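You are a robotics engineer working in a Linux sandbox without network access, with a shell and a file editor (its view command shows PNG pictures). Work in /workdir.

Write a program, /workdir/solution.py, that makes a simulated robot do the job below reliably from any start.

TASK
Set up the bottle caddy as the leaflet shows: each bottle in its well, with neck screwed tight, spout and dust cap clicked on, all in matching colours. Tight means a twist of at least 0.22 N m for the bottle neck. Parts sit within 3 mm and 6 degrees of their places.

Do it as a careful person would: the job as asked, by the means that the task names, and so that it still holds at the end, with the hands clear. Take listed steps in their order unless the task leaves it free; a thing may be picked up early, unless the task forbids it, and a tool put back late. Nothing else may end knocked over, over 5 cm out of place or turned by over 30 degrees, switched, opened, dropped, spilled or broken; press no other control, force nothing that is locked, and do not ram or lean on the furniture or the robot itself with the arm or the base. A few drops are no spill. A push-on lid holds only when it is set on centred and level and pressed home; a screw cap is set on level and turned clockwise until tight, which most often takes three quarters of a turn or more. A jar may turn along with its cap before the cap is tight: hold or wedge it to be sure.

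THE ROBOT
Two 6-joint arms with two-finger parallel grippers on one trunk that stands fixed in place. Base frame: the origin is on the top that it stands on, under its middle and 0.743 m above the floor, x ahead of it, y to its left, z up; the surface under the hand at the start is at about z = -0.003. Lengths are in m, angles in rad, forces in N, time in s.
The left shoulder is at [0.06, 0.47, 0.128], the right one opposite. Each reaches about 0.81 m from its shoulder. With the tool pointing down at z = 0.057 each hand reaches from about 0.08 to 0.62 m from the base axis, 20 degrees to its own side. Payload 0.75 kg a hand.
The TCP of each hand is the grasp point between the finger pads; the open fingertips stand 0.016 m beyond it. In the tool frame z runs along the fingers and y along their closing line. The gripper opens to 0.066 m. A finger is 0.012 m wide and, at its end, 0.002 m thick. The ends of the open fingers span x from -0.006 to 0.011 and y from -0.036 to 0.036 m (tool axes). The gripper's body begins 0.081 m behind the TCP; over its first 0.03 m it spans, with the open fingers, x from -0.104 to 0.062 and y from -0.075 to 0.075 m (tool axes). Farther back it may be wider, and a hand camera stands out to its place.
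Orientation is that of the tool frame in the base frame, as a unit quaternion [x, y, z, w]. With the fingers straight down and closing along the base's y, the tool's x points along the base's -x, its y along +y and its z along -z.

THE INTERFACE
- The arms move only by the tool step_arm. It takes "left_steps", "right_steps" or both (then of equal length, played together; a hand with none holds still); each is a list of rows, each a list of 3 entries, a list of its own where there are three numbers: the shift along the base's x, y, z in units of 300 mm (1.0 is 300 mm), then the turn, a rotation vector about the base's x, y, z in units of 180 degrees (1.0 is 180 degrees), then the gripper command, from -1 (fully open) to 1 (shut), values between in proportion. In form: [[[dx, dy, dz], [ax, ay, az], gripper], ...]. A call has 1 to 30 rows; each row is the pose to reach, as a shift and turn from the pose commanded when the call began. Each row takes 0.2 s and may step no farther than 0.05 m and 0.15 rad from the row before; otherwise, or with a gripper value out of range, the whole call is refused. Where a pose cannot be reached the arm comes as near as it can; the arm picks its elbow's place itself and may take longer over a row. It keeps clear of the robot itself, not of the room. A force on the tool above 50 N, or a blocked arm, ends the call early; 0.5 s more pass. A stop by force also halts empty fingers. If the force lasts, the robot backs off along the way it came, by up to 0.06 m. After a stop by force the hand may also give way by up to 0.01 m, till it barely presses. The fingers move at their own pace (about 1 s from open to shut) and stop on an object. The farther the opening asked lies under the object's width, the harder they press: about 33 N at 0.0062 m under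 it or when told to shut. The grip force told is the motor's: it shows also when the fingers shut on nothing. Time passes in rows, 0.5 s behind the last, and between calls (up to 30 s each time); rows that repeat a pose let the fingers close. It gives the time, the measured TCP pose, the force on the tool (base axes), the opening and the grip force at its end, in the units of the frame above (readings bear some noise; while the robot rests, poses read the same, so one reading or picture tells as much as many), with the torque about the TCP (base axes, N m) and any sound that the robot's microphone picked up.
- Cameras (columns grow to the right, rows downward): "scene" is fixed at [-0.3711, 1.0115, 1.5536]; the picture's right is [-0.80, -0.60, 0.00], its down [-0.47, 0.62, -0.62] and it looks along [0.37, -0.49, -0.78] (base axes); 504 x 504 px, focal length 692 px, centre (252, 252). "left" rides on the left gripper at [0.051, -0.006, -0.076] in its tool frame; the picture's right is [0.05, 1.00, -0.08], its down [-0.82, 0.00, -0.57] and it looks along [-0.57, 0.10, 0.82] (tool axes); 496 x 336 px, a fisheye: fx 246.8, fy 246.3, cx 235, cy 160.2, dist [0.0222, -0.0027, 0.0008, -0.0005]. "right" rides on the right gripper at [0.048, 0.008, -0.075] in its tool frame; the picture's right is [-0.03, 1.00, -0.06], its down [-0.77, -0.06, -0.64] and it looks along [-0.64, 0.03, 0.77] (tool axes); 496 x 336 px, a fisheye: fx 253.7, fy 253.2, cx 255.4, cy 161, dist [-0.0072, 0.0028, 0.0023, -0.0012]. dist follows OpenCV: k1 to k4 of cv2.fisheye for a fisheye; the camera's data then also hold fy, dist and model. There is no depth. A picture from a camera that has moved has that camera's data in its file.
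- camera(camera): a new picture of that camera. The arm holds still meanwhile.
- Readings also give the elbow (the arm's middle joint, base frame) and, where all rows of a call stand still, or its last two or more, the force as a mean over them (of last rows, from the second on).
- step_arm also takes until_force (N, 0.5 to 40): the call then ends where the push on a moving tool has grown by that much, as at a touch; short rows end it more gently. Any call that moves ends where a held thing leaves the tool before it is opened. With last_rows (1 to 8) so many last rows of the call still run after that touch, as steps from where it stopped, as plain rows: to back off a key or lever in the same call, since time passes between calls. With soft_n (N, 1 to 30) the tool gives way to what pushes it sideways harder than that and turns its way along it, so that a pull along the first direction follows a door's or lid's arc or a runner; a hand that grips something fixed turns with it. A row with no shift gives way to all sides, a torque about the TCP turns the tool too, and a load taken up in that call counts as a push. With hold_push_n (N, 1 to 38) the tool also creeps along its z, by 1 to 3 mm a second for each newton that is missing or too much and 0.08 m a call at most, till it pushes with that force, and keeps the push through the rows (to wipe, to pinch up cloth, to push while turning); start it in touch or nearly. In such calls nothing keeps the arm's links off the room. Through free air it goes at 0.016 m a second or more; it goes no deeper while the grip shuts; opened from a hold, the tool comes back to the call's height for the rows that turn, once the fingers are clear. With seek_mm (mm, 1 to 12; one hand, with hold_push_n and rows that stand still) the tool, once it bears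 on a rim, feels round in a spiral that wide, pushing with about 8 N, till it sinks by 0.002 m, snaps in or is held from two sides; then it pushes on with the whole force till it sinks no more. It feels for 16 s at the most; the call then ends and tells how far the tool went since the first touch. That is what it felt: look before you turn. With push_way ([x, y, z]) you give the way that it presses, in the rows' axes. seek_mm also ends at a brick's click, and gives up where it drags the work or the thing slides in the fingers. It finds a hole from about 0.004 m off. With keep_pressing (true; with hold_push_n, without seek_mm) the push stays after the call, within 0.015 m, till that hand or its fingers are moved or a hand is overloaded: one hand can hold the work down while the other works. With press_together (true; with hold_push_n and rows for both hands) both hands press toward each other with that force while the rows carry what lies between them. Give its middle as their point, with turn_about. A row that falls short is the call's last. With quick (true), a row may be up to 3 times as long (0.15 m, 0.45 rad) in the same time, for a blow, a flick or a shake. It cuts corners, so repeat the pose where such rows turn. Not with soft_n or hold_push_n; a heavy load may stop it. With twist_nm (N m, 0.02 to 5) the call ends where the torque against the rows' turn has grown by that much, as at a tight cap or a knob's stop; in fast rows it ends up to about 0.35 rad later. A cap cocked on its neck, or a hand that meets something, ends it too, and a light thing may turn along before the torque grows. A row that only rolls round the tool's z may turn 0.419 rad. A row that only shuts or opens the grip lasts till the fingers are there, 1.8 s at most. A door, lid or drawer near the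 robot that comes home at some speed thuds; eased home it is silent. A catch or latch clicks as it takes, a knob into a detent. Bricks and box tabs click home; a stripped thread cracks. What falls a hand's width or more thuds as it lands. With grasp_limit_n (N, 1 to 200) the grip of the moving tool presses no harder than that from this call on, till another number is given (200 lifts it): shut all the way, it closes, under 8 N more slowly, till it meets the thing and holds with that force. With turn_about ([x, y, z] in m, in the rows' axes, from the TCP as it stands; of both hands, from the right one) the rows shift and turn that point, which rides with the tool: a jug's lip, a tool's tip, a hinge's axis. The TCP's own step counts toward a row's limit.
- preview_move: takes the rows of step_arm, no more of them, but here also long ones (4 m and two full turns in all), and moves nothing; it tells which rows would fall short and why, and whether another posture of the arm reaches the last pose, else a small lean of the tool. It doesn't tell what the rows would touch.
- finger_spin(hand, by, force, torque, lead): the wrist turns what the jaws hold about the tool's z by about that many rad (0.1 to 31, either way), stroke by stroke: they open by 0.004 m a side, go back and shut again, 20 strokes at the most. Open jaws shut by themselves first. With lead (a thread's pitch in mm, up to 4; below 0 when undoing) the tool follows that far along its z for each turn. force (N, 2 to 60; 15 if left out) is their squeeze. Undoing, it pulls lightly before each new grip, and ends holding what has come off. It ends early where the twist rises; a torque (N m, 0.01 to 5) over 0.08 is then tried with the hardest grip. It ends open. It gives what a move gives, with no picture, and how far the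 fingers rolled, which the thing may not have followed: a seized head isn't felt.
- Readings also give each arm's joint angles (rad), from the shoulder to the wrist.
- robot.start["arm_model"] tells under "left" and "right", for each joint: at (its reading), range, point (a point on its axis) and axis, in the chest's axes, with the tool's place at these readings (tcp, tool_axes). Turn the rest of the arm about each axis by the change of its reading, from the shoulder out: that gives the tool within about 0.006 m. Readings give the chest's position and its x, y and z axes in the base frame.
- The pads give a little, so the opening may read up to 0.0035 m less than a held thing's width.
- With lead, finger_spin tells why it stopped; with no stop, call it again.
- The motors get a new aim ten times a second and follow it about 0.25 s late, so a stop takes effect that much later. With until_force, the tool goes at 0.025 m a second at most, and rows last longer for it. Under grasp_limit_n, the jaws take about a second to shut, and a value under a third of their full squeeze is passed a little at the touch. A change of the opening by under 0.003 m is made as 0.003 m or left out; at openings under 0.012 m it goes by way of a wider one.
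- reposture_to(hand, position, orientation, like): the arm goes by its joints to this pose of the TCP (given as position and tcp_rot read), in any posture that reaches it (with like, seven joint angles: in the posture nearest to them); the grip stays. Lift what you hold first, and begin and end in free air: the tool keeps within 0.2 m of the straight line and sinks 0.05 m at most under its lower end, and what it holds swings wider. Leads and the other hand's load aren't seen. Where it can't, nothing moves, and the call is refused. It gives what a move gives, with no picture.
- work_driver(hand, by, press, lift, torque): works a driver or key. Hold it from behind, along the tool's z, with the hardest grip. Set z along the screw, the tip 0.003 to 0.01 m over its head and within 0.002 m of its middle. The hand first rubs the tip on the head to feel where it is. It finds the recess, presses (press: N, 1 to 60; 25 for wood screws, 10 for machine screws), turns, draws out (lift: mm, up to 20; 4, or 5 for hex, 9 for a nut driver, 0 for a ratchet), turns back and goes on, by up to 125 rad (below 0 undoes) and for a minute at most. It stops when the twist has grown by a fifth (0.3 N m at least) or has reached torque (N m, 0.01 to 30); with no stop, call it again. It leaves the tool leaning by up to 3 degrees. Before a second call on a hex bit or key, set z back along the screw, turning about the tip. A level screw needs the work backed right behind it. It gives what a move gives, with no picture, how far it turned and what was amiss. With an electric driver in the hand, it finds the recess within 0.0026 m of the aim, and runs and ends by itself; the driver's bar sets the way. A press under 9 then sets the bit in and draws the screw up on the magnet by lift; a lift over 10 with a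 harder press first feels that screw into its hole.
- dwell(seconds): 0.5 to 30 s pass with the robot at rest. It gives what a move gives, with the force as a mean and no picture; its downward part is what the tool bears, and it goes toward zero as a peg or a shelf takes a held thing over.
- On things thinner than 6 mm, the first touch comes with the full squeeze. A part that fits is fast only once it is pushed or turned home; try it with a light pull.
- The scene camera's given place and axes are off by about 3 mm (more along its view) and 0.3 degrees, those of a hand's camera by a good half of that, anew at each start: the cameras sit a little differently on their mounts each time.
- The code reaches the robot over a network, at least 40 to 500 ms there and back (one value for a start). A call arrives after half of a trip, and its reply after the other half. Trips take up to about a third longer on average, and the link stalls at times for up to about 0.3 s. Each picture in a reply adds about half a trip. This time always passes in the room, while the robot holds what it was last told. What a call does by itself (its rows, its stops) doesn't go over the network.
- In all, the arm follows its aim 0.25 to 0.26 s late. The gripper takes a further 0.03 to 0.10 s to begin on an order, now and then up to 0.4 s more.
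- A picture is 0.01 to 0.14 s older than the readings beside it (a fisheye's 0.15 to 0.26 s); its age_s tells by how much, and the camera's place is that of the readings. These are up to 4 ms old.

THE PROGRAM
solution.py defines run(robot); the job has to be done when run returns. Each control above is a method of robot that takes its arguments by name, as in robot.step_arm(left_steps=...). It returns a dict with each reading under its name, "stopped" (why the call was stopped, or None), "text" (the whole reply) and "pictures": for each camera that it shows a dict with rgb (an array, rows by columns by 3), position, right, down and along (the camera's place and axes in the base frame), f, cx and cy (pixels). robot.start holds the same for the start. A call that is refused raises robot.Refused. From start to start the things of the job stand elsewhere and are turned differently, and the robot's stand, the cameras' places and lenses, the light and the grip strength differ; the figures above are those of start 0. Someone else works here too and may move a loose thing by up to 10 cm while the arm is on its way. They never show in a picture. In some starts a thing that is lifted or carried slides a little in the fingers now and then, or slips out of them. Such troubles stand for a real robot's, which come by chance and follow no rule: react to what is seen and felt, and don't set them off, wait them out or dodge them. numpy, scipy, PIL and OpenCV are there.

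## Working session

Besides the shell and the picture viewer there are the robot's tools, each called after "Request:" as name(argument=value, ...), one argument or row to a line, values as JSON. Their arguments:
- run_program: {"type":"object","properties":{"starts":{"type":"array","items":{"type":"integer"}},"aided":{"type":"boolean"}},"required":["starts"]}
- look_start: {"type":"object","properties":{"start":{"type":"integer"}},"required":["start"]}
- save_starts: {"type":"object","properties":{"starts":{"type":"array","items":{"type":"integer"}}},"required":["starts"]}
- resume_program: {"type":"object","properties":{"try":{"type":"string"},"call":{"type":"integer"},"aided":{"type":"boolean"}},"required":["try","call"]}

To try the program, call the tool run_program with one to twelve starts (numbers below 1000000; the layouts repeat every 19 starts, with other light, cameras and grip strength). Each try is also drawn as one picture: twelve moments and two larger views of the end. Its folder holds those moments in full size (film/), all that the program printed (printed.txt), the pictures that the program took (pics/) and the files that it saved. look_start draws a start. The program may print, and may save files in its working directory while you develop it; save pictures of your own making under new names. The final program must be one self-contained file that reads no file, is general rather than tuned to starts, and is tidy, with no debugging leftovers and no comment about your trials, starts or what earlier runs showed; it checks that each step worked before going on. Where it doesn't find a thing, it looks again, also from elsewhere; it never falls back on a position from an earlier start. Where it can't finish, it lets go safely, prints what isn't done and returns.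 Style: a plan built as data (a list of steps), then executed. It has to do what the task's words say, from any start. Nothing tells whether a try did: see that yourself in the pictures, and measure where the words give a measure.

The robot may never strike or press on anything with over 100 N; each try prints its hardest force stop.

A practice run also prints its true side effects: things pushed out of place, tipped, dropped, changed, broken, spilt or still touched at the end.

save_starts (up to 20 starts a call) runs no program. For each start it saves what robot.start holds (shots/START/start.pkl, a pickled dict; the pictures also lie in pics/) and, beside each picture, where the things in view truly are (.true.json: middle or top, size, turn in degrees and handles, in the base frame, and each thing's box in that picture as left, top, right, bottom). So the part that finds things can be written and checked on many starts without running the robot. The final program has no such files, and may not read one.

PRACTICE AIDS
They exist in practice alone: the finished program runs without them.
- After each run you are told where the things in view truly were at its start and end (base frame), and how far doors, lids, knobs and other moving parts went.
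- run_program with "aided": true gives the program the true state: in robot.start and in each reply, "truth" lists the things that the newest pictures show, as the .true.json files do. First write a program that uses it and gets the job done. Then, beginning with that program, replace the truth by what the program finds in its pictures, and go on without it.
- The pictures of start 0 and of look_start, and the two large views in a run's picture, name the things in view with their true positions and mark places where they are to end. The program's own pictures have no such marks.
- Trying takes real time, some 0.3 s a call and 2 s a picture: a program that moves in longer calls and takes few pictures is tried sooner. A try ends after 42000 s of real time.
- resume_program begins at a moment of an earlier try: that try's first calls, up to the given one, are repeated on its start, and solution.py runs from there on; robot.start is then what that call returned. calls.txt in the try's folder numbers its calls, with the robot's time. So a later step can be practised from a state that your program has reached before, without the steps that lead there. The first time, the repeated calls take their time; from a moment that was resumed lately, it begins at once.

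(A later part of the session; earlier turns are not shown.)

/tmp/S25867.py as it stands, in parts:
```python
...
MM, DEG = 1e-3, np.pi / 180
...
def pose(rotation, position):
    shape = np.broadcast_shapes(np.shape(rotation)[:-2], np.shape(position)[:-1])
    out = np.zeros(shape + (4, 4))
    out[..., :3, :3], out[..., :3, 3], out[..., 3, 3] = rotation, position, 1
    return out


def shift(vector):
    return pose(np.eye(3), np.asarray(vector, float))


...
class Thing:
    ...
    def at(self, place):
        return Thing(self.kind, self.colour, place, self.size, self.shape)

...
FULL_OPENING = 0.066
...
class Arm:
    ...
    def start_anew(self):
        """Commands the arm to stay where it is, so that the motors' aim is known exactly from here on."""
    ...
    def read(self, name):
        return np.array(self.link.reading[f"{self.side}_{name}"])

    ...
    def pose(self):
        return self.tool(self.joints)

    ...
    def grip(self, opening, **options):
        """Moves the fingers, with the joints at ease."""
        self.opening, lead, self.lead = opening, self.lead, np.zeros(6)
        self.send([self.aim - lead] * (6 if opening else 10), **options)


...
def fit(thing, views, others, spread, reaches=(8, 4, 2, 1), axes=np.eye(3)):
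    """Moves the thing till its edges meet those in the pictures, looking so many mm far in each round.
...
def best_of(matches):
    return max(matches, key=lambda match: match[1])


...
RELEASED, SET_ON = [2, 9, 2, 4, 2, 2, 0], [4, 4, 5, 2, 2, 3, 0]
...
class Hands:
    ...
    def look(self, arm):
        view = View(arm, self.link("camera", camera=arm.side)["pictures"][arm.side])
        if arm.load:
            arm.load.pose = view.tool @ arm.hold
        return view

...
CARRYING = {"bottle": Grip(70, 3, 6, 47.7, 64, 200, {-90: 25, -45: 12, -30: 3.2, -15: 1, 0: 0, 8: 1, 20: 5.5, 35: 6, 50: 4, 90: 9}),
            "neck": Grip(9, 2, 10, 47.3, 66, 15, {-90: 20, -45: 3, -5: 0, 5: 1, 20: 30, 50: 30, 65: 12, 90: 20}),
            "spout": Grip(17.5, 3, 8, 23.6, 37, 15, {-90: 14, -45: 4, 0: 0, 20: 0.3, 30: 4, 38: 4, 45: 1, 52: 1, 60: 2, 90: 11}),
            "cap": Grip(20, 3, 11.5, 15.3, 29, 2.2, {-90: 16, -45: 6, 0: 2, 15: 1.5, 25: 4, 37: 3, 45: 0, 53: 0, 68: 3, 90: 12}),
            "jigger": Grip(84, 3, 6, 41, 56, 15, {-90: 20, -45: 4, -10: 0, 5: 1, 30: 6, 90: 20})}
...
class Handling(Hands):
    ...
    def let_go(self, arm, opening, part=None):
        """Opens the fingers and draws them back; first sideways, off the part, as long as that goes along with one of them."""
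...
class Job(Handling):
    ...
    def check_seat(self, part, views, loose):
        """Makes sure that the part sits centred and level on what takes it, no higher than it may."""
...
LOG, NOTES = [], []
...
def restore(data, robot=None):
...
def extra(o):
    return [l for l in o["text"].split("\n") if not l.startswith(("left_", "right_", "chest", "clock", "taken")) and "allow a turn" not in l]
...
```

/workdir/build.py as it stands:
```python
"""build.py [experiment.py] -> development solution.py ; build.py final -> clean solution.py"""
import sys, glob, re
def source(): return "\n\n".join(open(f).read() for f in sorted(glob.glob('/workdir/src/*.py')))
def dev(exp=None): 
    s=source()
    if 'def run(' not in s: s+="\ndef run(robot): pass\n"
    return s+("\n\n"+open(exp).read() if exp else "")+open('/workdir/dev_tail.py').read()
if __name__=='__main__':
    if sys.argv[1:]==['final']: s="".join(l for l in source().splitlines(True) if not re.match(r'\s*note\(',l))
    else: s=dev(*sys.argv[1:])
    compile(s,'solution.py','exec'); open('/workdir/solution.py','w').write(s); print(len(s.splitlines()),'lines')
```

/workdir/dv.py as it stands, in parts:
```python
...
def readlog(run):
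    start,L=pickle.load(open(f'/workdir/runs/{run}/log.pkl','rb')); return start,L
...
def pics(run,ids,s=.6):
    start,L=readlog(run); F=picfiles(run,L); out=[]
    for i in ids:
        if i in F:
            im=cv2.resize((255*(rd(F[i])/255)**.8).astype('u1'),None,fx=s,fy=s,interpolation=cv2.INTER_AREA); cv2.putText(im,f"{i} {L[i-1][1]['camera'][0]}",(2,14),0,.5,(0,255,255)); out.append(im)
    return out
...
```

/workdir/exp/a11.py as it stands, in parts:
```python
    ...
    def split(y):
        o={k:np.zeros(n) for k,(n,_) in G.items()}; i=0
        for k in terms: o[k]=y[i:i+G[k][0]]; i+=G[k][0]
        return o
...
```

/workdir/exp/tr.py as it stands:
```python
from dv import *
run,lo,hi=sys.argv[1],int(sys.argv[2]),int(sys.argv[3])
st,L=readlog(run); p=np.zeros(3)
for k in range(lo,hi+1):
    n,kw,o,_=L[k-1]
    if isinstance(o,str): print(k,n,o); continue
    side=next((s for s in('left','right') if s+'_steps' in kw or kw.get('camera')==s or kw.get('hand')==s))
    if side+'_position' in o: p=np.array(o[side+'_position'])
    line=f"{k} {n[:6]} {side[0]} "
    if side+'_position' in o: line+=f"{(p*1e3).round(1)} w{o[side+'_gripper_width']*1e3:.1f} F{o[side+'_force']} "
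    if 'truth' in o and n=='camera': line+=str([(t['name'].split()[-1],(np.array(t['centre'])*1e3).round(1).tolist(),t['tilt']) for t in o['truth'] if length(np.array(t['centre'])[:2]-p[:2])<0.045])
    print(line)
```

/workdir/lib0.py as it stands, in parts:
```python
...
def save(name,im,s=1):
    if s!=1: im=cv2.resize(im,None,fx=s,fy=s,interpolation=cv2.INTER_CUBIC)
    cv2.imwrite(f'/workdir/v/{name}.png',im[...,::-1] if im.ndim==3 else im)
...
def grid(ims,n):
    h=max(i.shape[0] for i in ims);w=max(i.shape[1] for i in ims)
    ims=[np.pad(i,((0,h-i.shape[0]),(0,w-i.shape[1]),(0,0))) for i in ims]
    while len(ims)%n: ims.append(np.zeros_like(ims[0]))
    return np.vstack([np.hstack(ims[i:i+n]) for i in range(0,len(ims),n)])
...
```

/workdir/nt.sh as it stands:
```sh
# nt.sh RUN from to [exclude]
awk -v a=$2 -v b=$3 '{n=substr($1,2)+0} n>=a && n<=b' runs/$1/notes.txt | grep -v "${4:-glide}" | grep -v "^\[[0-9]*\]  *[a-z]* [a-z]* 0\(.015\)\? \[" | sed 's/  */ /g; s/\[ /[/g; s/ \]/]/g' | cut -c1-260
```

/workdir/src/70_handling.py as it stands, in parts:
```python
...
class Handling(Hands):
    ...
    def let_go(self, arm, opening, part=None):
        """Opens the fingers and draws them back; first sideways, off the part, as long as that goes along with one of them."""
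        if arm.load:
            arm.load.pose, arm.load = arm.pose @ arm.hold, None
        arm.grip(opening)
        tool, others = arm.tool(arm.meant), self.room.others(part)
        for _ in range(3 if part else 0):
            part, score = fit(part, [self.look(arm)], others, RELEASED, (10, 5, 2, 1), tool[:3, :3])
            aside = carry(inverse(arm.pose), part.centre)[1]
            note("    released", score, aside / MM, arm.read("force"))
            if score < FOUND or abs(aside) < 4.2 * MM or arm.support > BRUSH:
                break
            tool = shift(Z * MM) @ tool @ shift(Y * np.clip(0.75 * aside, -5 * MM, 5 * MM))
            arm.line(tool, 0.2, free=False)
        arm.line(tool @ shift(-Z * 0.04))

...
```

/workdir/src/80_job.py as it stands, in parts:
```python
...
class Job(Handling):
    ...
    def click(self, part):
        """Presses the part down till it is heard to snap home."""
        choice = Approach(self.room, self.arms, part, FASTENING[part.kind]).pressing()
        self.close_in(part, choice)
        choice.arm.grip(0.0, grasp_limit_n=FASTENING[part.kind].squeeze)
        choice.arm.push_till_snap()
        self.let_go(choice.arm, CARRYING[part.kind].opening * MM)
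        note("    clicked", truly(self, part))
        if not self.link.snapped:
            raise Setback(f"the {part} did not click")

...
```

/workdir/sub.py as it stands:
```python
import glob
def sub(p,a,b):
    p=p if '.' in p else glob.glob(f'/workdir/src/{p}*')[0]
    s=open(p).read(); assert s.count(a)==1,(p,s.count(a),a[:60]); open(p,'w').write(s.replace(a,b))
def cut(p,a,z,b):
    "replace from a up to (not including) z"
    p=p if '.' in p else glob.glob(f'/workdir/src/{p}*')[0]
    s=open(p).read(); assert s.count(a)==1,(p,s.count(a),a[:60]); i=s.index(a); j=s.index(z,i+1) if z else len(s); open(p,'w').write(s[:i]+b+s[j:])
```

Request:
run_program(
  starts=[107,108,109,110,111,112,113,114,115,116],
  aided=false,
)

```text
start 107: the program ran to its end; ended at 1849 s after 1262 calls; force stops 0; side effects: none; picture: runs/036_start107/film.png
truly, at the start (base frame, m): lime bottle middle [0.416, 0.397, 0.046], turned -158.0 degrees; orange bottle middle [0.199, 0.147, 0.046], turned -100.0 degrees; hibiscus bottle middle [0.251, 0.537, 0.046], turned 52.0 degrees; agave bottle middle [0.533, 0.498, 0.046], turned -155.0 degrees; copper jigger middle [0.144, 0.037, 0.036], turned -107.0 degrees; bottle neck middle [0.267, -0.415, 0.018], turned 76.0 degrees; pour spout middle [0.498, -0.179, 0.007], turned -134.0 degrees; dust cap middle [0.253, 0.46, 0.003], turned 173.0 degrees; bottle neck middle [0.112, -0.121, 0.018], turned 105.0 degrees; pour spout middle [0.152, -0.325, 0.007], turned -86.0 degrees; dust cap middle [0.49, 0.386, 0.003], turned 161.0 degrees; bottle neck middle [0.218, -0.269, 0.018], turned -46.0 degrees; pour spout middle [0.373, -0.519, 0.007], turned -27.0 degrees; dust cap middle [0.177, 0.289,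 0.003], turned 134.0 degrees; bottle neck middle [0.024, -0.151, 0.018], turned -130.0 degrees; pour spout middle [0.481, -0.455, 0.007], turned 31.0 degrees
truly, at the end (base frame, m): lime bottle middle [0.302, 0.143, 0.063], turned 85.0 degrees; orange bottle middle [0.297, 0.07, 0.063], turned 176.0 degrees; hibiscus bottle middle [0.29, -0.003, 0.063], turned -94.0 degrees; agave bottle middle [0.285, -0.075, 0.063], turned 86.0 degrees; copper jigger middle [0.28, -0.143, 0.053], turned -119.0 degrees; bottle neck middle [0.302, 0.143, 0.124], turned -178.0 degrees; pour spout middle [0.302, 0.143, 0.159], turned -143.0 degrees; dust cap middle [0.302, 0.143, 0.172], turned 62.0 degrees; bottle neck middle [0.297, 0.07, 0.124], turned 21.0 degrees; pour spout middle [0.297, 0.07, 0.159], turned -170.0 degrees; dust cap middle [0.297, 0.07, 0.172], turned -133.0 degrees; bottle neck middle [0.29, -0.003, 0.124], turned 46.0 degrees; pour spout middle [0.29, -0.003, 0.159], turned -156.0 degrees; dust cap middle [0.29, -0.003, 0.172], turned -164.0 degrees; bottle neck middle [0.285, -0.075, 0.124], turned 168.0 degrees; dust cap middle [0.285, -0.075, 0.172], turned -74.0 degrees
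insert red spout: the red spout is not where it should be
insert green cap: the left arm did not get there: out of reach
The caddy is set up.

start 108: the program ran to its end; ended at 1886 s after 1318 calls; force stops 0; side effects: none; picture: runs/036_start108/film.png
truly, at the start (base frame, m): lime bottle middle [0.22, -0.441, 0.046], turned -79.0 degrees; orange bottle middle [0.395, 0.278, 0.046], turned -11.0 degrees; hibiscus bottle middle [0.461, 0.18, 0.046], turned 145.0 degrees; agave bottle middle [0.487, 0.344, 0.046], turned -171.0 degrees; copper jigger middle [0.148, 0.172, 0.035], turned 115.0 degrees; bottle neck middle [0.589, -0.333, 0.014], turned 61.0 degrees; pour spout middle [0.444, -0.156, 0.003], turned -13.0 degrees; dust cap middle [0.442, 0.452, -0.002], turned 63.0 degrees; bottle neck middle [0.381, -0.467, 0.014], turned -126.0 degrees; pour spout middle [0.291, -0.341, 0.003], turned -107.0 degrees; dust cap middle [0.206, 0.252, -0.002], turned 39.0 degrees; bottle neck middle [0.127, -0.216, 0.014], turned 77.0 degrees; pour spout middle [0.515, -0.289, 0.003], turned -17.0 degrees; dust cap middle [0.339, 0.407, -0.002], turned 70.0 degrees; bottle neck middle [0.228, -0.223, 0.014], turned -26.0 degrees; pour spout middle [0.251, -0.052, 0.003], turned 100.0 degrees
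truly, at the end (base frame, m): lime bottle middle [0.336, 0.134, 0.064], turned 179.0 degrees; orange bottle middle [0.334, 0.052, 0.064], turned -91.0 degrees; hibiscus bottle middle [0.332, -0.028, 0.064], turned 179.0 degrees; agave bottle middle [0.33, -0.11, 0.064], turned 179.0 degrees; copper jigger middle [0.328, -0.185, 0.054], turned 124.0 degrees; bottle neck middle [0.336, 0.134, 0.132], turned -42.0 degrees; pour spout middle [0.336, 0.134, 0.172], turned -148.0 degrees; dust cap middle [0.336, 0.134, 0.186], turned 22.0 degrees; bottle neck middle [0.334, 0.052, 0.132], turned 11.0 degrees; pour spout middle [0.334, 0.052, 0.172], turned -159.0 degrees; dust cap middle [0.334, 0.052, 0.186], turned -55.0 degrees; bottle neck middle [0.332, -0.028, 0.132], turned 2.0 degrees; pour spout middle [0.332, -0.028, 0.172], turned -94.0 degrees; dust cap middle [0.332, -0.028, 0.186], turned -161.0 degrees; bottle neck middle [0.33, -0.11, 0.132], turned 153.0 degrees; pour spout middle [0.33, -0.11, 0.172], turned -148.0 degrees
insert yellow bottle: the yellow bottle is not seen on its seat
The caddy is set up.

start 109: the program ran to its end; ended at 2079 s after 1405 calls; force stops 0; side effects: none; picture: runs/036_start109/film.png
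truly, at the start (base frame, m): lime bottle middle [0.406, 0.259, 0.047], turned -76.0 degrees; orange bottle middle [0.595, 0.306, 0.047], turned -116.0 degrees; hibiscus bottle middle [0.566, -0.252, 0.047], turned 92.0 degrees; agave bottle middle [0.351, 0.497, 0.047], turned -47.0 degrees; copper jigger middle [0.456, 0.024, 0.037], turned 165.0 degrees; bottle neck middle [0.444, -0.088, 0.016], turned -2.0 degrees; pour spout middle [0.423, -0.171, 0.005], turned -35.0 degrees; dust cap middle [0.166, 0.155, 0.0], turned 93.0 degrees; bottle neck middle [0.145, 0.09, 0.016], turned 47.0 degrees; pour spout middle [0.142, -0.229, 0.005], turned -158.0 degrees; dust cap middle [0.509, 0.354, 0.0], turned 95.0 degrees; bottle neck middle [0.307, -0.327, 0.016], turned 149.0 degrees; pour spout middle [0.514, -0.404, 0.005], turned -105.0 degrees; dust cap middle [0.506, 0.298, 0.0], turned 96.0 degrees; bottle neck middle [0.193, -0.316, 0.016], turned -135.0 degrees; pour spout middle [0.328, -0.501, 0.005], turned 25.0 degrees
truly, at the end (base frame, m): lime bottle middle [0.343, 0.153, 0.066], turned -95.0 degrees; orange bottle middle [0.335, 0.073, 0.066], turned -95.0 degrees; hibiscus bottle middle [0.328, -0.006, 0.066], turned -95.0 degrees; agave bottle middle [0.32, -0.087, 0.066], turned 85.0 degrees; copper jigger middle [0.313, -0.16, 0.055], turned 152.0 degrees; bottle neck middle [0.343, 0.153, 0.132], turned 177.0 degrees; pour spout middle [0.343, 0.153, 0.171], turned 164.0 degrees; dust cap middle [0.343, 0.153, 0.186], turned 34.0 degrees; bottle neck middle [0.335, 0.073, 0.132], turned -2.0 degrees; pour spout middle [0.335, 0.073, 0.171], turned -167.0 degrees; dust cap middle [0.335, 0.073, 0.186], turned -133.0 degrees; bottle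 neck middle [0.328, -0.006, 0.132], turned -56.0 degrees; pour spout middle [0.328, -0.006, 0.171], turned -137.0 degrees; dust cap middle [0.328, -0.006, 0.186], turned -161.0 degrees; bottle neck middle [0.32, -0.087, 0.132], turned -116.0 degrees; pour spout middle [0.32, -0.087, 0.171], turned -63.0 degrees
insert yellow cap: the yellow cap is not where it should be
The caddy is set up.

start 110: the program ran to its end; ended at 2059 s after 1415 calls; force stops 0; side effects: none; picture: runs/036_start110/film.png
truly, at the start (base frame, m): lime bottle middle [0.331, 0.542, 0.045], turned -96.0 degrees; orange bottle middle [0.345, 0.371, 0.045], turned -165.0 degrees; hibiscus bottle middle [0.419, 0.3, 0.045], turned 169.0 degrees; agave bottle middle [0.114, 0.002, 0.045], turned 162.0 degrees; copper jigger middle [0.606, 0.339, 0.035], turned 9.0 degrees; bottle neck middle [0.274, -0.501, 0.017], turned -65.0 degrees; pour spout middle [0.499, -0.327, 0.006], turned 146.0 degrees; dust cap middle [0.185, 0.16, 0.002], turned 121.0 degrees; bottle neck middle [0.374, -0.15, 0.017], turned -45.0 degrees; pour spout middle [0.221, -0.03, 0.006], turned -25.0 degrees; dust cap middle [0.155, 0.331, 0.002], turned 150.0 degrees; bottle neck middle [0.555, -0.246, 0.017], turned -64.0 degrees; pour spout middle [0.47, -0.434, 0.006], turned 106.0 degrees; dust cap middle [0.371, 0.474, 0.003], turned 49.0 degrees; bottle neck middle [0.034, -0.116, 0.017], turned -64.0 degrees; pour spout middle [0.131, -0.293, 0.006], turned -154.0 degrees
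truly, at the end (base frame, m): lime bottle middle [0.311, 0.144, 0.061], turned 176.0 degrees; orange bottle middle [0.307, 0.072, 0.061], turned 176.0 degrees; hibiscus bottle middle [0.302, 0.001, 0.061], turned 86.0 degrees; agave bottle middle [0.297, -0.072, 0.061], turned -94.0 degrees; copper jigger middle [0.293, -0.138, 0.052], turned -67.0 degrees; bottle neck middle [0.311, 0.144, 0.121], turned 32.0 degrees; dust cap middle [0.311, 0.144, 0.17], turned 34.0 degrees; bottle neck middle [0.307, 0.072, 0.121], turned 101.0 degrees; dust cap middle [0.307, 0.072, 0.17], turned -175.0 degrees; bottle neck middle [0.302, 0.001, 0.121], turned 131.0 degrees; dust cap middle [0.302, 0.001, 0.17], turned 176.0 degrees; bottle neck middle [0.297, -0.072, 0.121], turned -165.0 degrees; pour spout middle [0.297, -0.072, 0.157], turned -62.0 degrees; dust cap middle [0.297, -0.072, 0.17], turned 113.0 degrees; parts holder middle [0.366, -0.347, 0.006], turned -120.0 degrees; parts holder middle [0.233, 0.364, 0.019], turned -96.0 degrees
insert green neck: the green neck is not where it should be
The caddy is set up.

start 111: the program ran to its end; ended at 2539 s after 1432 calls; force stops 0; side effects: none; picture: runs/036_start111/film.png
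truly, at the start (base frame, m): lime bottle middle [0.42, -0.143, 0.05], turned -20.0 degrees; orange bottle middle [0.458, 0.398, 0.05], turned -90.0 degrees; hibiscus bottle middle [0.573, 0.285, 0.05], turned 6.0 degrees; agave bottle middle [0.417, -0.015, 0.05], turned -131.0 degrees; copper jigger middle [0.145, 0.076, 0.04], turned -125.0 degrees; bottle neck middle [0.184, -0.034, 0.02], turned -67.0 degrees; pour spout middle [0.212, -0.218, 0.008], turned -111.0 degrees; dust cap middle [0.194, 0.232, 0.004], turned 97.0 degrees; bottle neck middle [0.614, -0.365, 0.02], turned 85.0 degrees; pour spout middle [0.156, -0.231, 0.009], turned 12.0 degrees; dust cap middle [0.234, 0.45, 0.004], turned 114.0 degrees; bottle neck middle [0.517, -0.381, 0.02], turned -121.0 degrees; pour spout middle [0.348, -0.265, 0.009], turned -33.0 degrees; dust cap middle [0.363, 0.406, 0.019], turned 162.0 degrees; bottle neck middle [0.256, -0.3, 0.02], turned 154.0 degrees; pour spout middle [0.227, -0.39, 0.008], turned -49.0 degrees
truly, at the end (base frame, m): lime bottle middle [0.323, 0.132, 0.068], turned 84.0 degrees; orange bottle middle [0.316, 0.053, 0.068], turned -96.0 degrees; hibiscus bottle middle [0.308, -0.024, 0.068], turned -95.0 degrees; agave bottle middle [0.301, -0.102, 0.068], turned -96.0 degrees; copper jigger middle [0.294, -0.174, 0.058], turned 176.0 degrees; bottle neck middle [0.323, 0.132, 0.133], turned -126.0 degrees; pour spout middle [0.323, 0.132, 0.171], turned -139.0 degrees; dust cap middle [0.323, 0.132, 0.186], turned -162.0 degrees; bottle neck middle [0.316, 0.053, 0.133], turned 35.0 degrees; pour spout middle [0.316, 0.053, 0.171], turned -164.0 degrees; dust cap middle [0.316, 0.053, 0.185], turned -162.0 degrees; bottle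 neck middle [0.308, -0.024, 0.133], turned 143.0 degrees; pour spout middle [0.308, -0.024, 0.171], turned 172.0 degrees; dust cap middle [0.308, -0.024, 0.185], turned -162.0 degrees; bottle neck middle [0.301, -0.102, 0.133], turned 74.0 degrees; pour spout middle [0.301, -0.102, 0.171], turned -44.0 degrees
insert red cap: the red cap does not go in
insert copper jigger: the copper jigger is not where it should be
The caddy is set up.

start 112: the program ran to its end; ended at 2619 s after 1547 calls; force stops 0; side effects: none; picture: runs/036_start112/film.png
truly, at the start (base frame, m): lime bottle middle [0.13, -0.036, 0.05], turned 77.0 degrees; orange bottle middle [0.431, 0.488, 0.05], turned -35.0 degrees; hibiscus bottle middle [0.383, 0.124, 0.05], turned 166.0 degrees; agave bottle middle [0.394, 0.234, 0.05], turned 57.0 degrees; copper jigger middle [0.342, 0.507, 0.039], turned -170.0 degrees; bottle neck middle [0.16, -0.301, 0.019], turned 41.0 degrees; pour spout middle [0.247, -0.187, 0.008], turned -72.0 degrees; dust cap middle [0.18, 0.097, 0.003], turned -129.0 degrees; bottle neck middle [0.386, -0.466, 0.019], turned -176.0 degrees; pour spout middle [0.496, -0.292, 0.022], turned -63.0 degrees; dust cap middle [0.135, 0.31, 0.003], turned 143.0 degrees; bottle neck middle [0.312, -0.313, 0.019], turned 1.0 degrees; pour spout middle [0.441, -0.373, 0.008], turned 105.0 degrees; dust cap middle [0.286, 0.308, 0.003], turned 153.0 degrees; bottle neck middle [0.563, -0.193, 0.019], turned -59.0 degrees; pour spout middle [0.43, -0.002, 0.008], turned -155.0 degrees
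truly, at the end (base frame, m): lime bottle middle [0.278, 0.2, 0.068], turned 96.0 degrees; orange bottle middle [0.287, 0.121, 0.068], turned -84.0 degrees; hibiscus bottle middle [0.295, 0.043, 0.068], turned 96.0 degrees; agave bottle middle [0.304, -0.037, 0.068], turned 97.0 degrees; copper jigger middle [0.313, -0.11, 0.058], turned -72.0 degrees; bottle neck middle [0.278, 0.2, 0.134], turned 22.0 degrees; pour spout middle [0.278, 0.2, 0.173], turned -138.0 degrees; dust cap middle [0.278, 0.2, 0.188], turned -149.0 degrees; bottle neck middle [0.287, 0.121, 0.134], turned -72.0 degrees; pour spout middle [0.287, 0.121, 0.173], turned -168.0 degrees; dust cap middle [0.287, 0.121, 0.188], turned 165.0 degrees; bottle neck middle [0.295, 0.043, 0.134], turned -57.0 degrees; pour spout middle [0.295, 0.043, 0.173], turned 169.0 degrees; dust cap middle [0.295, 0.043, 0.188], turned 166.0 degrees; bottle neck middle [0.304, -0.037, 0.134], turned -123.0 degrees; pour spout middle [0.304, -0.037, 0.173], turned -93.0 degrees
insert orange spout: there is no room to handle the orange spout
The caddy is set up.

start 113: the program ran to its end; ended at 1982 s after 1384 calls; force stops 0; side effects: none; picture: runs/036_start113/film.png
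truly, at the start (base frame, m): lime bottle middle [0.178, 0.255, 0.054], turned -160.0 degrees; orange bottle middle [0.43, 0.182, 0.054], turned 57.0 degrees; hibiscus bottle middle [0.571, 0.358, 0.054], turned -151.0 degrees; agave bottle middle [0.422, 0.03, 0.054], turned 160.0 degrees; copper jigger middle [0.459, 0.253, 0.043], turned -15.0 degrees; bottle neck middle [0.255, -0.429, 0.023], turned -59.0 degrees; pour spout middle [0.42, -0.19, 0.012], turned 113.0 degrees; dust cap middle [0.336, 0.351, 0.008], turned 101.0 degrees; bottle neck middle [-0.001, -0.209, 0.023], turned -161.0 degrees; pour spout middle [0.318, -0.311, 0.012], turned -15.0 degrees; dust cap middle [0.431, 0.364, 0.008], turned -178.0 degrees; bottle neck middle [0.136, -0.201, 0.023], turned 38.0 degrees; pour spout middle [0.264, -0.279, 0.012], turned -103.0 degrees; dust cap middle [0.19, 0.179, 0.008], turned 95.0 degrees; bottle neck middle [0.508, -0.468, 0.023], turned -38.0 degrees; pour spout middle [0.533, -0.339, 0.012], turned -35.0 degrees
truly, at the end (base frame, m): lime bottle middle [0.334, 0.115, 0.072], turned 174.0 degrees; orange bottle middle [0.327, 0.036, 0.072], turned -96.0 degrees; hibiscus bottle middle [0.319, -0.042, 0.072], turned 174.0 degrees; agave bottle middle [0.311, -0.12, 0.072], turned 84.0 degrees; copper jigger middle [0.305, -0.194, 0.062], turned 118.0 degrees; bottle neck middle [0.334, 0.115, 0.138], turned 78.0 degrees; pour spout middle [0.334, 0.115, 0.176], turned -163.0 degrees; dust cap middle [0.334, 0.115, 0.191], turned -177.0 degrees; bottle neck middle [0.327, 0.036, 0.138], turned 142.0 degrees; pour spout middle [0.327, 0.036, 0.176], turned -165.0 degrees; dust cap middle [0.327, 0.036, 0.191], turned 168.0 degrees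; bottle neck middle [0.319, -0.042, 0.138], turned -138.0 degrees; pour spout middle [0.319, -0.042, 0.176], turned -57.0 degrees; dust cap middle [0.319, -0.042, 0.191], turned 138.0 degrees; bottle neck middle [0.311, -0.12, 0.138], turned -45.0 degrees; pour spout middle [0.311, -0.12, 0.176], turned -128.0 degrees
The caddy is set up.

start 114: the program ran to its end; ended at 2478 s after 1551 calls; force stops 0; side effects: none; picture: runs/036_start114/film.png
truly, at the start (base frame, m): lime bottle middle [0.436, 0.065, 0.051], turned 85.0 degrees; orange bottle middle [0.33, 0.37, 0.051], turned -161.0 degrees; hibiscus bottle middle [0.445, 0.364, 0.051], turned -136.0 degrees; agave bottle middle [0.391, 0.244, 0.051], turned -57.0 degrees; copper jigger middle [0.186, -0.244, 0.04], turned 82.0 degrees; bottle neck middle [0.235, -0.508, 0.02], turned 48.0 degrees; pour spout middle [0.509, -0.292, 0.009], turned -11.0 degrees; dust cap middle [0.348, 0.467, 0.004], turned 94.0 degrees; bottle neck middle [0.222, -0.303, 0.02], turned -142.0 degrees; pour spout middle [0.395, -0.142, 0.009], turned 1.0 degrees; dust cap middle [0.16, 0.051, 0.004], turned -116.0 degrees; bottle neck middle [0.423, -0.019, 0.02], turned 168.0 degrees; pour spout middle [0.301, -0.305, 0.009], turned -14.0 degrees; dust cap middle [0.508, 0.472, 0.004], turned 119.0 degrees; bottle neck middle [0.172, -0.09, 0.02], turned -154.0 degrees; pour spout middle [0.439, -0.491, 0.009], turned -19.0 degrees
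truly, at the end (base frame, m): lime bottle middle [0.332, 0.148, 0.069], turned 86.0 degrees; orange bottle middle [0.327, 0.069, 0.069], turned 86.0 degrees; hibiscus bottle middle [0.321, -0.01, 0.069], turned 176.0 degrees; agave bottle middle [0.156, -0.307, 0.021], turned 113.0 degrees; copper jigger middle [0.311, -0.162, 0.058], turned 153.0 degrees; bottle neck middle [0.332, 0.148, 0.135], turned -4.0 degrees; dust cap middle [0.332, 0.148, 0.188], turned -177.0 degrees; bottle neck middle [0.327, 0.069, 0.135], turned -120.0 degrees; pour spout middle [0.327, 0.069, 0.173], turned -76.0 degrees; dust cap middle [0.327, 0.069, 0.188], turned 166.0 degrees; bottle neck middle [0.321, -0.01, 0.135], turned -143.0 degrees; pour spout middle [0.321, -0.01, 0.173], turned -72.0 degrees; dust cap middle [0.321, -0.01, 0.188], turned -133.0 degrees; bottle neck middle [0.095, -0.333, 0.021], turned -67.0 degrees; pour spout middle [0.439, -0.491, 0.009], turned -19.0 degrees; dust cap middle [0.406, 0.486, 0.004], turned -166.0 degrees
tighten yellow neck: the yellow neck is not seen on its seat
insert yellow neck: the yellow neck is not where it should be
insert yellow neck: the right hand has met something
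insert yellow neck: the right hand has met something
insert yellow neck: the right hand has met something
insert yellow neck: the right hand has met something
insert yellow neck: the right hand has met something
insert yellow neck: the right hand has met something
insert orange cap: the orange cap lies the other way round
insert red cap: the red cap is not where it should be
insert copper jigger: the copper jigger has been moved
Not done: insert yellow neck, tighten yellow neck, insert yellow spout, click yellow spout, insert yellow cap, click yellow cap

start 115: the program ran to its end; ended at 2470 s after 1494 calls; force stops 0; side effects: none; picture: runs/036_start115/film.png
truly, at the start (base frame, m): lime bottle middle [0.464, 0.365, 0.047], turned -28.0 degrees; orange bottle middle [0.331, 0.223, 0.02], turned -37.0 degrees; hibiscus bottle middle [0.46, 0.147, 0.047], turned -166.0 degrees; agave bottle middle [0.409, 0.063, 0.047], turned 81.0 degrees; copper jigger middle [0.177, 0.031, 0.037], turned -11.0 degrees; bottle neck middle [0.54, -0.393, 0.019], turned 142.0 degrees; pour spout middle [0.337, -0.531, 0.008], turned 174.0 degrees; dust cap middle [0.184, 0.293, 0.004], turned 9.0 degrees; bottle neck middle [0.186, -0.434, 0.019], turned 110.0 degrees; pour spout middle [0.43, -0.183, 0.008], turned 9.0 degrees; dust cap middle [0.535, 0.453, 0.004], turned 165.0 degrees; bottle neck middle [0.137, -0.089, 0.019], turned 19.0 degrees; pour spout middle [0.292, -0.484, 0.008], turned 24.0 degrees; dust cap middle [0.596, 0.357, 0.004], turned 75.0 degrees; bottle neck middle [0.187, -0.202, 0.019], turned -73.0 degrees; pour spout middle [0.379, -0.338, 0.021], turned 162.0 degrees
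truly, at the end (base frame, m): lime bottle middle [0.322, 0.12, 0.064], turned -6.0 degrees; orange bottle middle [0.314, 0.047, 0.064], turned 174.0 degrees; hibiscus bottle middle [0.306, -0.025, 0.064], turned 173.0 degrees; agave bottle middle [0.299, -0.098, 0.064], turned -6.0 degrees; copper jigger middle [0.292, -0.165, 0.054], turned 38.0 degrees; bottle neck middle [0.322, 0.12, 0.124], turned 45.0 degrees; pour spout middle [0.322, 0.12, 0.16], turned -141.0 degrees; dust cap middle [0.322, 0.12, 0.173], turned -179.0 degrees; bottle neck middle [0.314, 0.047, 0.124], turned -172.0 degrees; pour spout middle [0.314, 0.047, 0.16], turned 178.0 degrees; dust cap middle [0.314, 0.047, 0.173], turned 176.0 degrees; bottle neck middle [0.306, -0.025, 0.124], turned -59.0 degrees; pour spout middle [0.306, -0.025, 0.16], turned -167.0 degrees; dust cap middle [0.306, -0.025, 0.173], turned 150.0 degrees; bottle neck middle [0.299, -0.098, 0.124], turned 80.0 degrees; pour spout middle [0.299, -0.098, 0.16], turned -58.0 degrees
The caddy is set up.

start 116: the program ran to its end; ended at 2131 s after 1401 calls; force stops 0; side effects: none; picture: runs/036_start116/film.png
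truly, at the start (base frame, m): lime bottle middle [0.346, 0.528, 0.047], turned 127.0 degrees; orange bottle middle [0.168, 0.19, 0.047], turned 132.0 degrees; hibiscus bottle middle [0.612, 0.303, 0.047], turned 74.0 degrees; agave bottle middle [0.396, -0.061, 0.047], turned 58.0 degrees; copper jigger middle [0.439, 0.324, 0.037], turned -149.0 degrees; bottle neck middle [0.317, -0.44, 0.016], turned 60.0 degrees; pour spout middle [0.399, -0.178, 0.005], turned -127.0 degrees; dust cap middle [0.248, 0.48, 0.0], turned -131.0 degrees; bottle neck middle [0.09, 0.025, 0.016], turned -98.0 degrees; pour spout middle [0.175, -0.18, 0.005], turned 133.0 degrees; dust cap middle [0.215, 0.254, 0.014], turned 102.0 degrees; bottle neck middle [0.459, -0.484, 0.016], turned 177.0 degrees; pour spout middle [0.486, -0.301, 0.005], turned -29.0 degrees; dust cap middle [0.282, 0.273, 0.0], turned -151.0 degrees; bottle neck middle [0.221, -0.296, 0.016], turned 32.0 degrees; pour spout middle [0.512, -0.382, 0.005], turned -124.0 degrees
truly, at the end (base frame, m): lime bottle middle [0.314, 0.161, 0.066], turned 86.0 degrees; orange bottle middle [0.309, 0.082, 0.066], turned 86.0 degrees; hibiscus bottle middle [0.304, 0.001, 0.066], turned -94.0 degrees; agave bottle middle [0.299, -0.079, 0.066], turned -4.0 degrees; copper jigger middle [0.293, -0.153, 0.055], turned 11.0 degrees; bottle neck middle [0.314, 0.161, 0.132], turned 90.0 degrees; pour spout middle [0.314, 0.161, 0.172], turned -149.0 degrees; dust cap middle [0.314, 0.161, 0.186], turned -146.0 degrees; bottle neck middle [0.309, 0.082, 0.132], turned 39.0 degrees; pour spout middle [0.309, 0.082, 0.172], turned -75.0 degrees; dust cap middle [0.309, 0.082, 0.186], turned -146.0 degrees; bottle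 neck middle [0.304, 0.001, 0.132], turned 15.0 degrees; pour spout middle [0.304, 0.001, 0.172], turned -42.0 degrees; dust cap middle [0.304, 0.001, 0.186], turned -26.0 degrees; bottle neck middle [0.299, -0.079, 0.132], turned 52.0 degrees; pour spout middle [0.299, -0.079, 0.172], turned -43.0 degrees
insert orange cap: the orange cap lies the other way round
insert yellow cap: the yellow cap does not go in
The caddy is set up.
```

```bash
cd /workdir; grep -n "STEP tighten yellow\|SETBACK" runs/036_start114/notes.txt | cut -c1-140; N=$(grep "STEP tighten yellow" runs/036_start114/notes.txt | head -1 | sed 's/\[\([0-9]*\)\].*/\1/'); sh nt.sh 036_start114 $N $((N+60)) NOTHING | cut -c1-180
```

```text
741:[610] STEP tighten yellow neck checkpoint 610
776:[654] SETBACK tighten yellow neck the yellow neck is not seen on its seat 
798:[664] SETBACK insert yellow neck the yellow neck is not where it should be 
901:[744] SETBACK insert yellow neck the right hand has met something 
927:[758] SETBACK insert yellow neck the right hand has met something 
949:[771] SETBACK insert yellow neck the right hand has met something 
1007:[853] SETBACK insert yellow neck the right hand has met something 
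1033:[866] SETBACK insert yellow neck the right hand has met something 
1055:[879] SETBACK insert yellow neck the right hand has met something 
1506:[1300] SETBACK insert orange cap the orange cap lies the other way round 
1617:[1390] SETBACK insert red cap the red cap is not where it should be 
1771:[1516] SETBACK insert copper jigger the copper jigger has been moved 
[610] caddy 0.51 [-0.3 -0.7 -0.] -3.836
[610] below 0.84 [0.6 2.4 1.5] #134
[610] seated 0.64 [0.2 -1. 6.6] 1.525 #135 
[610] STEP tighten yellow neck checkpoint 610
[610] choice yellow neck [4.0] right 0
[611] glide 12 [-0. 0.3 0.8] [1.6 2.8 -7.1 -2.7 6.4 -2.7]
[612] caddy 0.45 [0.7 1.8 -0.] -4.076
[613] glide 2 [-0.1 -1.2 0.4] [-0.1 -2.5 2.5 -2.7 2.3 -0.5]
[614] refit yellow neck 1 0.7 [0.3 -1.3 -0.6] [0. 0. 0.6] #136
[615] glide 6 [-0.3 0.6 2.1] [2.1 -2.3 -3.4 -1.7 1.7 3.8]
[616] settle 1 [0.2 -0.3 -0.6]
[617] refit yellow neck 2 0.73 [-0.2 0.2 -0.2] [0. 0. -0.1] #137
[618] glide 4 [-0.6 0.1 1.2] [0.6 -1.8 -1.3 1.5 3. 0.9]
[619] refit yellow neck 2 0.7 [-0.2 -0.1 0.1] [0. 0. 0.7] #138
[620] glide 2 [0.8 0.5 0.3] [-1.3 3.6 -6.5 0.7 4.1 1.6]
[620] lower -0.1251 [0.8 0.5 0.2] [0. 1.2 3.]
[623] glide 39 [-1.9 0.1 0.1] [2.1 -5.3 7.8 3.6 -5.1 -10.2]
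[623] stroke 3.915 3.927 0.04604 47 [-2. 0.2 -2.5]
[627] glide 39 [-0.1 0.2 -2.3] [0.6 5.7 -1.1 -0.2 1. 5.3]
[628] refit yellow neck 1 0.68 [0.8 0.5 0.] [0. 0. 0.2] #139
[629] glide 2 [0.3 0.8 0.5] [-0.5 2.6 -5.7 2.3 2.9 -2.3]
[632] settle 2 [-0.6 0.5 -0.7]
[635] glide 39 [-0.8 0.1 0.5] [1. -2. 1.5 1.4 -0.2 -2.1]
[635] stroke 3.924 3.927 0.05732 47.5 [-0.8 0.2 -2.]
[639] glide 39 [-0.6 0.6 -3.4] [1.8 8.1 -1.1 0.3 0.6 5.5]
[640] refit yellow neck 1 0.63 [-0.9 0.3 0.1] [0. 0. -0.5] #140
[641] glide 2 [-1.1 0.4 -3.7] [3.7 6.7 2.1 -2.7 -1.3 5.]
[644] settle 2 [1.1 1.3 3.7]
[647] robot: step_arm ['stopped in row 4 (right hand): the torque grew by the amount asked; the commanded pose is now the measured one']
[648] stroke 3.006 3.927 0.0126 47 [0.5 0.3 -2.9]
[649] glide 4 [-0.4 0.3 -0.] [1.8 -0. 0.2 -1.6 -0.2 -44.7]
[649] inch 3.009 0.4528 47
[652] released 0.139 6.195 [-0.1 0. -1.2]
[653] glide 6 [0. -1.3 -3.2] [-2. 2.6 6.6 0.8 -1.2 -3.1]
[654] caddy 0.57 [0.1 0.2 -0.] -3.948
[654] below 0.09 [0.7 0.4 0.4] #141
[654] seated 0.16 [-2.5 1.8 -1.] 0.6548 #142 
[654] SETBACK tighten yellow neck the yellow neck is not seen on its seat 
[655] glide 12 [-0.2 0.3 0.3] [-0.6 1.4 -3.4 2.7 2.4 0.3]
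[657] glide 14 [-0.4 0.3 1.8] [2.1 -4.5 0.4 -1.4 -4.1 1.8]
[659] glide 14 [-0.7 -0.3 -1.2] [1.4 -2.5 6.9 -2.4 -3.2 -0.5]
[660] relocate yellow neck [0.02, 0.02, 0.43] [0.3148 -0.0875 0.1364] [0.1037 -0.2909 0.0234] [-0.6965 -0.717 0.0268] ['#143', '#144', '#145']
[660] STEP insert yellow neck checkpoint 660
[660] choice yellow neck [inf, 42.5, inf, 10.3] right 105
[661] glide 17 [0.1 1.4 1.4] [0.9 0.9 -6.2 1.5 2.3 -1.6]
[663] glide 6 [-0.6 0.5 0.1] [3.3 3.9 -3.5 -0.2 3.9 -5.1]
[664] refit yellow neck 1 0.11 [-1.3 0.5 -0.5] [-0.2 0.2 -4.6] #146
[664] SETBACK insert yellow neck the yellow neck is not where it should be 
[665] glide 15 [1.7 -0.8 -2.3] [-3.2 8.8 -1.3 -1.1 0. -4.1]
[666] glide 17 [2.3 -1.5 -1.4] [0.1 10.8 -7.6 -7.1 -0.3 7.1]
[668] glide 9 [2.1 -0.9 -0.9] [5. 3.7 1.1 -9.9 -8.1 5.7]
[670] glide 12 [1.3 -0. 0.8] [1.6 -2.4 -1.7 0. -6.8 -1.1]
```

```bash
cd /workdir && ./py exp/tr.py 036_start114 640 657 | cut -c1-200; cat > exp/t1.py <<'E'
from dv import *
save('a', grid(pics('036_start114',[640,652,654,656,658,660],.85),3))
st,L=readlog('036_start114')
for i in range(644,655):
    n,k,o,t=L[i-1]
    if 'right_position' in o: print(i,n,round(o['clock'],1),np.round(o['right_joint angles'],3),o['right_moment'],o['right_gripper_width'],o['right_grasp_force'],S.extra(o))
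E
./py exp/t1.py | cut -c1-250
```

```text
640 camera r 
641 step_a r [314.3 -81.4 132.3] w65.9 F[0.9, 2.8, -0.8] 
642 step_a r [314.8 -81.7 132.3] w65.9 F[1.7, 2.3, -0.1] 
643 step_a r [314.6 -82.5 132.1] w65.9 F[-1.2, -0.9, -2.4] 
644 step_a r [314.4 -83.2 132.2] w65.9 F[-1.9, -2.8, -3.4] 
645 step_a r [315.1 -83.2 132.8] w47.3 F[-0.6, 0.3, 0.7] 
646 step_a r [317.6 -82.4 133.1] w47.0 F[2.4, 3.9, -1.8] 
647 step_a r [317.5 -82.6 133.1] w47.0 F[-1.7, -2.3, -1.4] 
648 repost r [317.5 -82.8 133.1] w47.0 F[-2.7, -3.9, -2.8] 
649 step_a r [317.2 -82.5 133. ] w47.0 F[0.9, -0.6, -1.3] 
650 repost r [317.3 -82.5 133. ] w47.0 F[-1.0, -0.8, -1.9] 
651 step_a r [316.5 -82.5 133. ] w65.9 F[-0.1, 0.0, -1.2] 
652 camera r 
653 step_a r [317.1 -83.9 169.8] w65.9 F[0.5, 1.3, -4.8] 
654 camera r 
655 step_a r [220.9 -81.9 274.6] w65.9 F[2.3, 10.4, 2.8] 
656 camera r 
657 step_a r [ 270.  -167.1  272. ] w65.9 F[4.1, 6.6, 4.4] 
644 step_arm 960.0 [ 1.021  0.375  0.     1.377 -0.077  1.379 -1.262] [0.18, 0.0, 0.01] 0.0659 0.1 []
645 step_arm 962.5 [ 1.019  0.375  0.     1.375 -0.075  1.379 -1.265] [-0.02, -0.05, 0.01] 0.0473 24.8 []
646 step_arm 968.5 [ 1.014  0.375  0.     1.374 -0.072  1.37   1.429] [0.1, -0.01, 0.16] 0.047 24.8 []
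647 step_arm 970.1 [ 1.014  0.375  0.     1.374 -0.072  1.372  1.738] [0.27, -0.07, 0.02] 0.047 25.4 ['stopped in row 4 (right hand): the torque grew by the amount asked; the commanded pose is now the measured one']
648 reposture_to 970.8 [ 1.014  0.375  0.     1.374 -0.072  1.374  1.738] [0.34, -0.15, 0.04] 0.047 24.8 []
649 step_arm 972.4 [ 1.016  0.375  0.     1.374 -0.073  1.372  1.744] [0.13, -0.3, 0.47] 0.047 25.0 []
650 reposture_to 973.2 [ 1.016  0.375  0.     1.374 -0.073  1.372  1.74 ] [-0.05, -0.12, 0.02] 0.047 24.4 []
651 step_arm 975.4 [ 1.016  0.375  0.     1.375 -0.068  1.372  1.737] [0.02, -0.07, 0.02] 0.0659 0.0 []
653 step_arm 977.6 [ 1.014  0.361  0.     1.272 -0.073  1.496  1.74 ] [0.19, -0.12, 0.01] 0.0659 0.0 []
```

View /workdir/v/a.png

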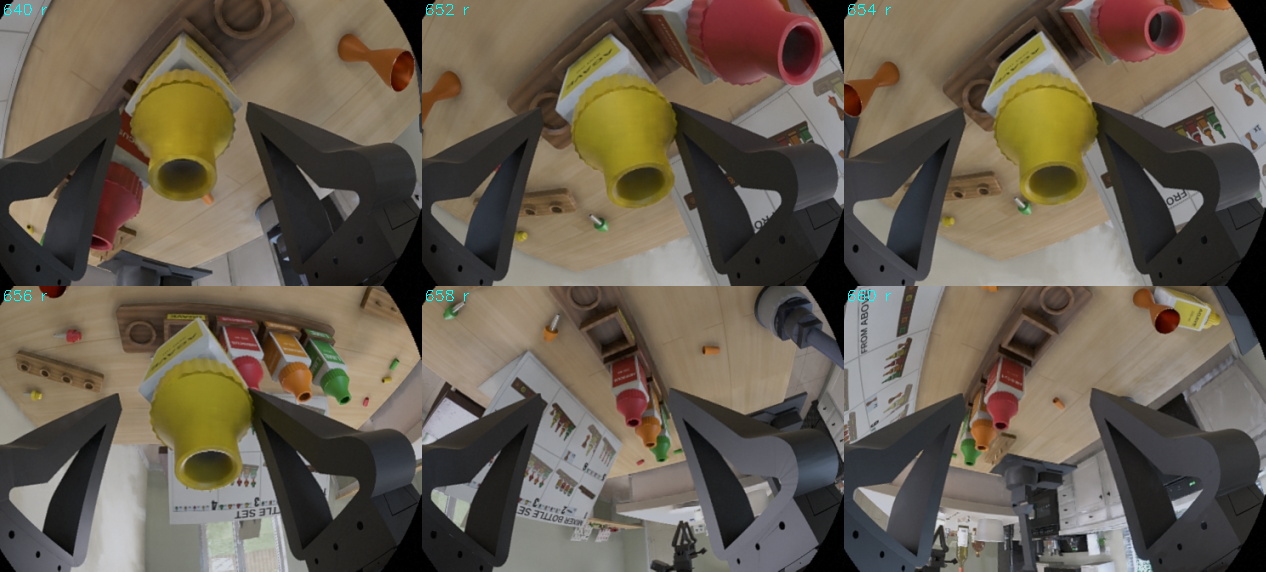

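```bash
cd /workdir && cat > exp/rel.py <<'E'
import glob,re,sys
from collections import Counter
C=Counter()
for f in sorted(glob.glob('runs/03[2-9]*/notes.txt')+glob.glob('runs/04*/notes.txt')):
    step=None; seq=[]
    L=open(f).read().split('\n')
    def flush():
        global seq
        if seq:
            odd=len(seq)>1 or seq[0][1]<.3
            k=' '.join(step.split()[::2][:2]); C[k,'all']+=1; C[k,'stuck']+=len(seq)>1; C[k,'low']+=seq[0][1]<.3
            if odd: print(f[5:-10],step,seq)
        seq=[]
    for l in L:
        if ' STEP ' in l: flush(); step=' '.join(l.split()[2:5])
        m=re.match(r'\[(\d+)\]\s+released (\S+) (\S+)',l)
        if m:
            if seq and int(m[1])>seq[-1][0]+3: flush()
            seq.append((int(m[1]),round(float(m[2]),2),round(float(m[3]),1)))
    flush()
for k in sorted({k for k,_ in C}): print(k,C[k,'all'],C[k,'stuck'],C[k,'low'])
E
python3 exp/rel.py
```

```text
032_start35 insert yellow spout [(1023, 0.2, 0.3)]
032_start37 insert yellow neck [(719, 0.08, -0.6)]
032_start39 insert orange neck [(405, 0.09, -0.5)]
032_start49 insert orange spout [(893, 0.29, 1.9)]
033_start44 insert orange neck [(510, 0.7, 10.0), (512, 0.67, 7.9), (514, 0.64, 3.0)]
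033_start53 clear yellow cap [(124, 0.82, -7.2), (126, 0.81, -3.6)]
033_start53 insert yellow spout [(1008, 0.28, -1.1)]
033_start56 insert yellow spout [(913, 0.19, 4.1)]
033_start58 insert green neck [(1921, 0.11, 2.0)]
033_start58 insert yellow neck [(2863, 0.05, -2.4)]
033_start58 insert yellow neck [(3097, 0.26, -4.8)]
035_start100 insert orange cap [(1340, 0.68, 7.4), (1342, 0.78, 1.5)]
035_start103 insert yellow cap [(1383, 0.83, 4.4), (1385, 0.85, 1.4)]
035_start105 insert red spout [(922, 0.25, -2.9)]
035_start38 insert green cap [(1034, 0.85, -5.5), (1036, 0.86, 4.9), (1038, 0.85, 0.8)]
036_start108 insert red neck [(567, 0.48, 7.8), (569, 0.63, -3.7)]
036_start110 clear yellow cap [(127, 0.71, 7.3), (129, 0.76, 3.8)]
036_start110 insert green neck [(626, 0.58, 5.0), (628, 0.57, 4.0)]
036_start114 tighten yellow neck [(652, 0.14, 6.2)]
clear cap 16 2 0
clear spout 4 0 0
insert bottle 153 0 0
insert cap 192 3 0
insert jigger 54 0 0
insert neck 157 3 5
insert spout 181 0 5
tighten neck 141 0 1
```

```bash
cd /workdir && cat exp/res.py; cat > /tmp/e.py <<'E'
from sub import *
sub('70','''        arm.grip(opening)
        tool, others = arm.tool(arm.meant), self.room.others(part)
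        for _ in range(3 if part else 0):
            part, score = fit(part, [self.look(arm)], others, RELEASED, (10, 5, 2, 1), tool[:3, :3])
''','''        drags = shift(np.outer([0, -0.5, 0.5], arm.pose[:3, 1] * (opening - arm.width)))
        arm.grip(opening)
        tool, others = arm.tool(arm.meant), self.room.others(part)
        for _ in range(4 if part else 0):
            view = self.look(arm)
            part, score = best_of(fit(part.at(guess), [view], others, RELEASED, (7, 4, 2, 1), tool[:3, :3]) for guess in drags @ part.pose)
''')
sub('80','self.let_go(choice.arm, CARRYING[part.kind].opening * MM)','self.let_go(choice.arm, CARRYING[part.kind].opening * MM, part)')
E
PYTHONPATH=. python3 /tmp/e.py; cat > exp/res3.py <<'E'
def experiment(robot):
    job = restore(open("/workdir/runs/036_start114/state_610.pkl", "rb").read(), robot)
    arm = job.arms[1]; part = job.room.parts["neck", "yellow"]; job.link.workpiece = part
    part.pose = shift(-Z*0.005) @ part.pose
    arm.opening = FULL_OPENING
    arm.start_anew()
    job.link.reading = {**job.link.reading, "right_gripper_width": 0.047}
    job.let_go(arm, FULL_OPENING, part)
    job.check_seat(part, [job.look(arm)], 0)
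    print("\n".join(NOTES))
E
python3 build.py exp/res3.py
```

```text
RUN, CALL, COUNT = "029_start30", 1036, 1
def experiment(robot):
    h = restore(open(f"/workdir/runs/{RUN}/state_{CALL}.pkl", "rb").read(), robot)
    line = [l for l in open(f"/workdir/runs/{RUN}/notes.txt") if l.strip().endswith(f"checkpoint {CALL}")][-1].split()
    k = next(i for i, s in enumerate(PLAN) if s.stage and [s.action, s.colour, s.kind] == line[2:5])
    print(execute(h, PLAN[k:k + COUNT]))
2091 lines
```

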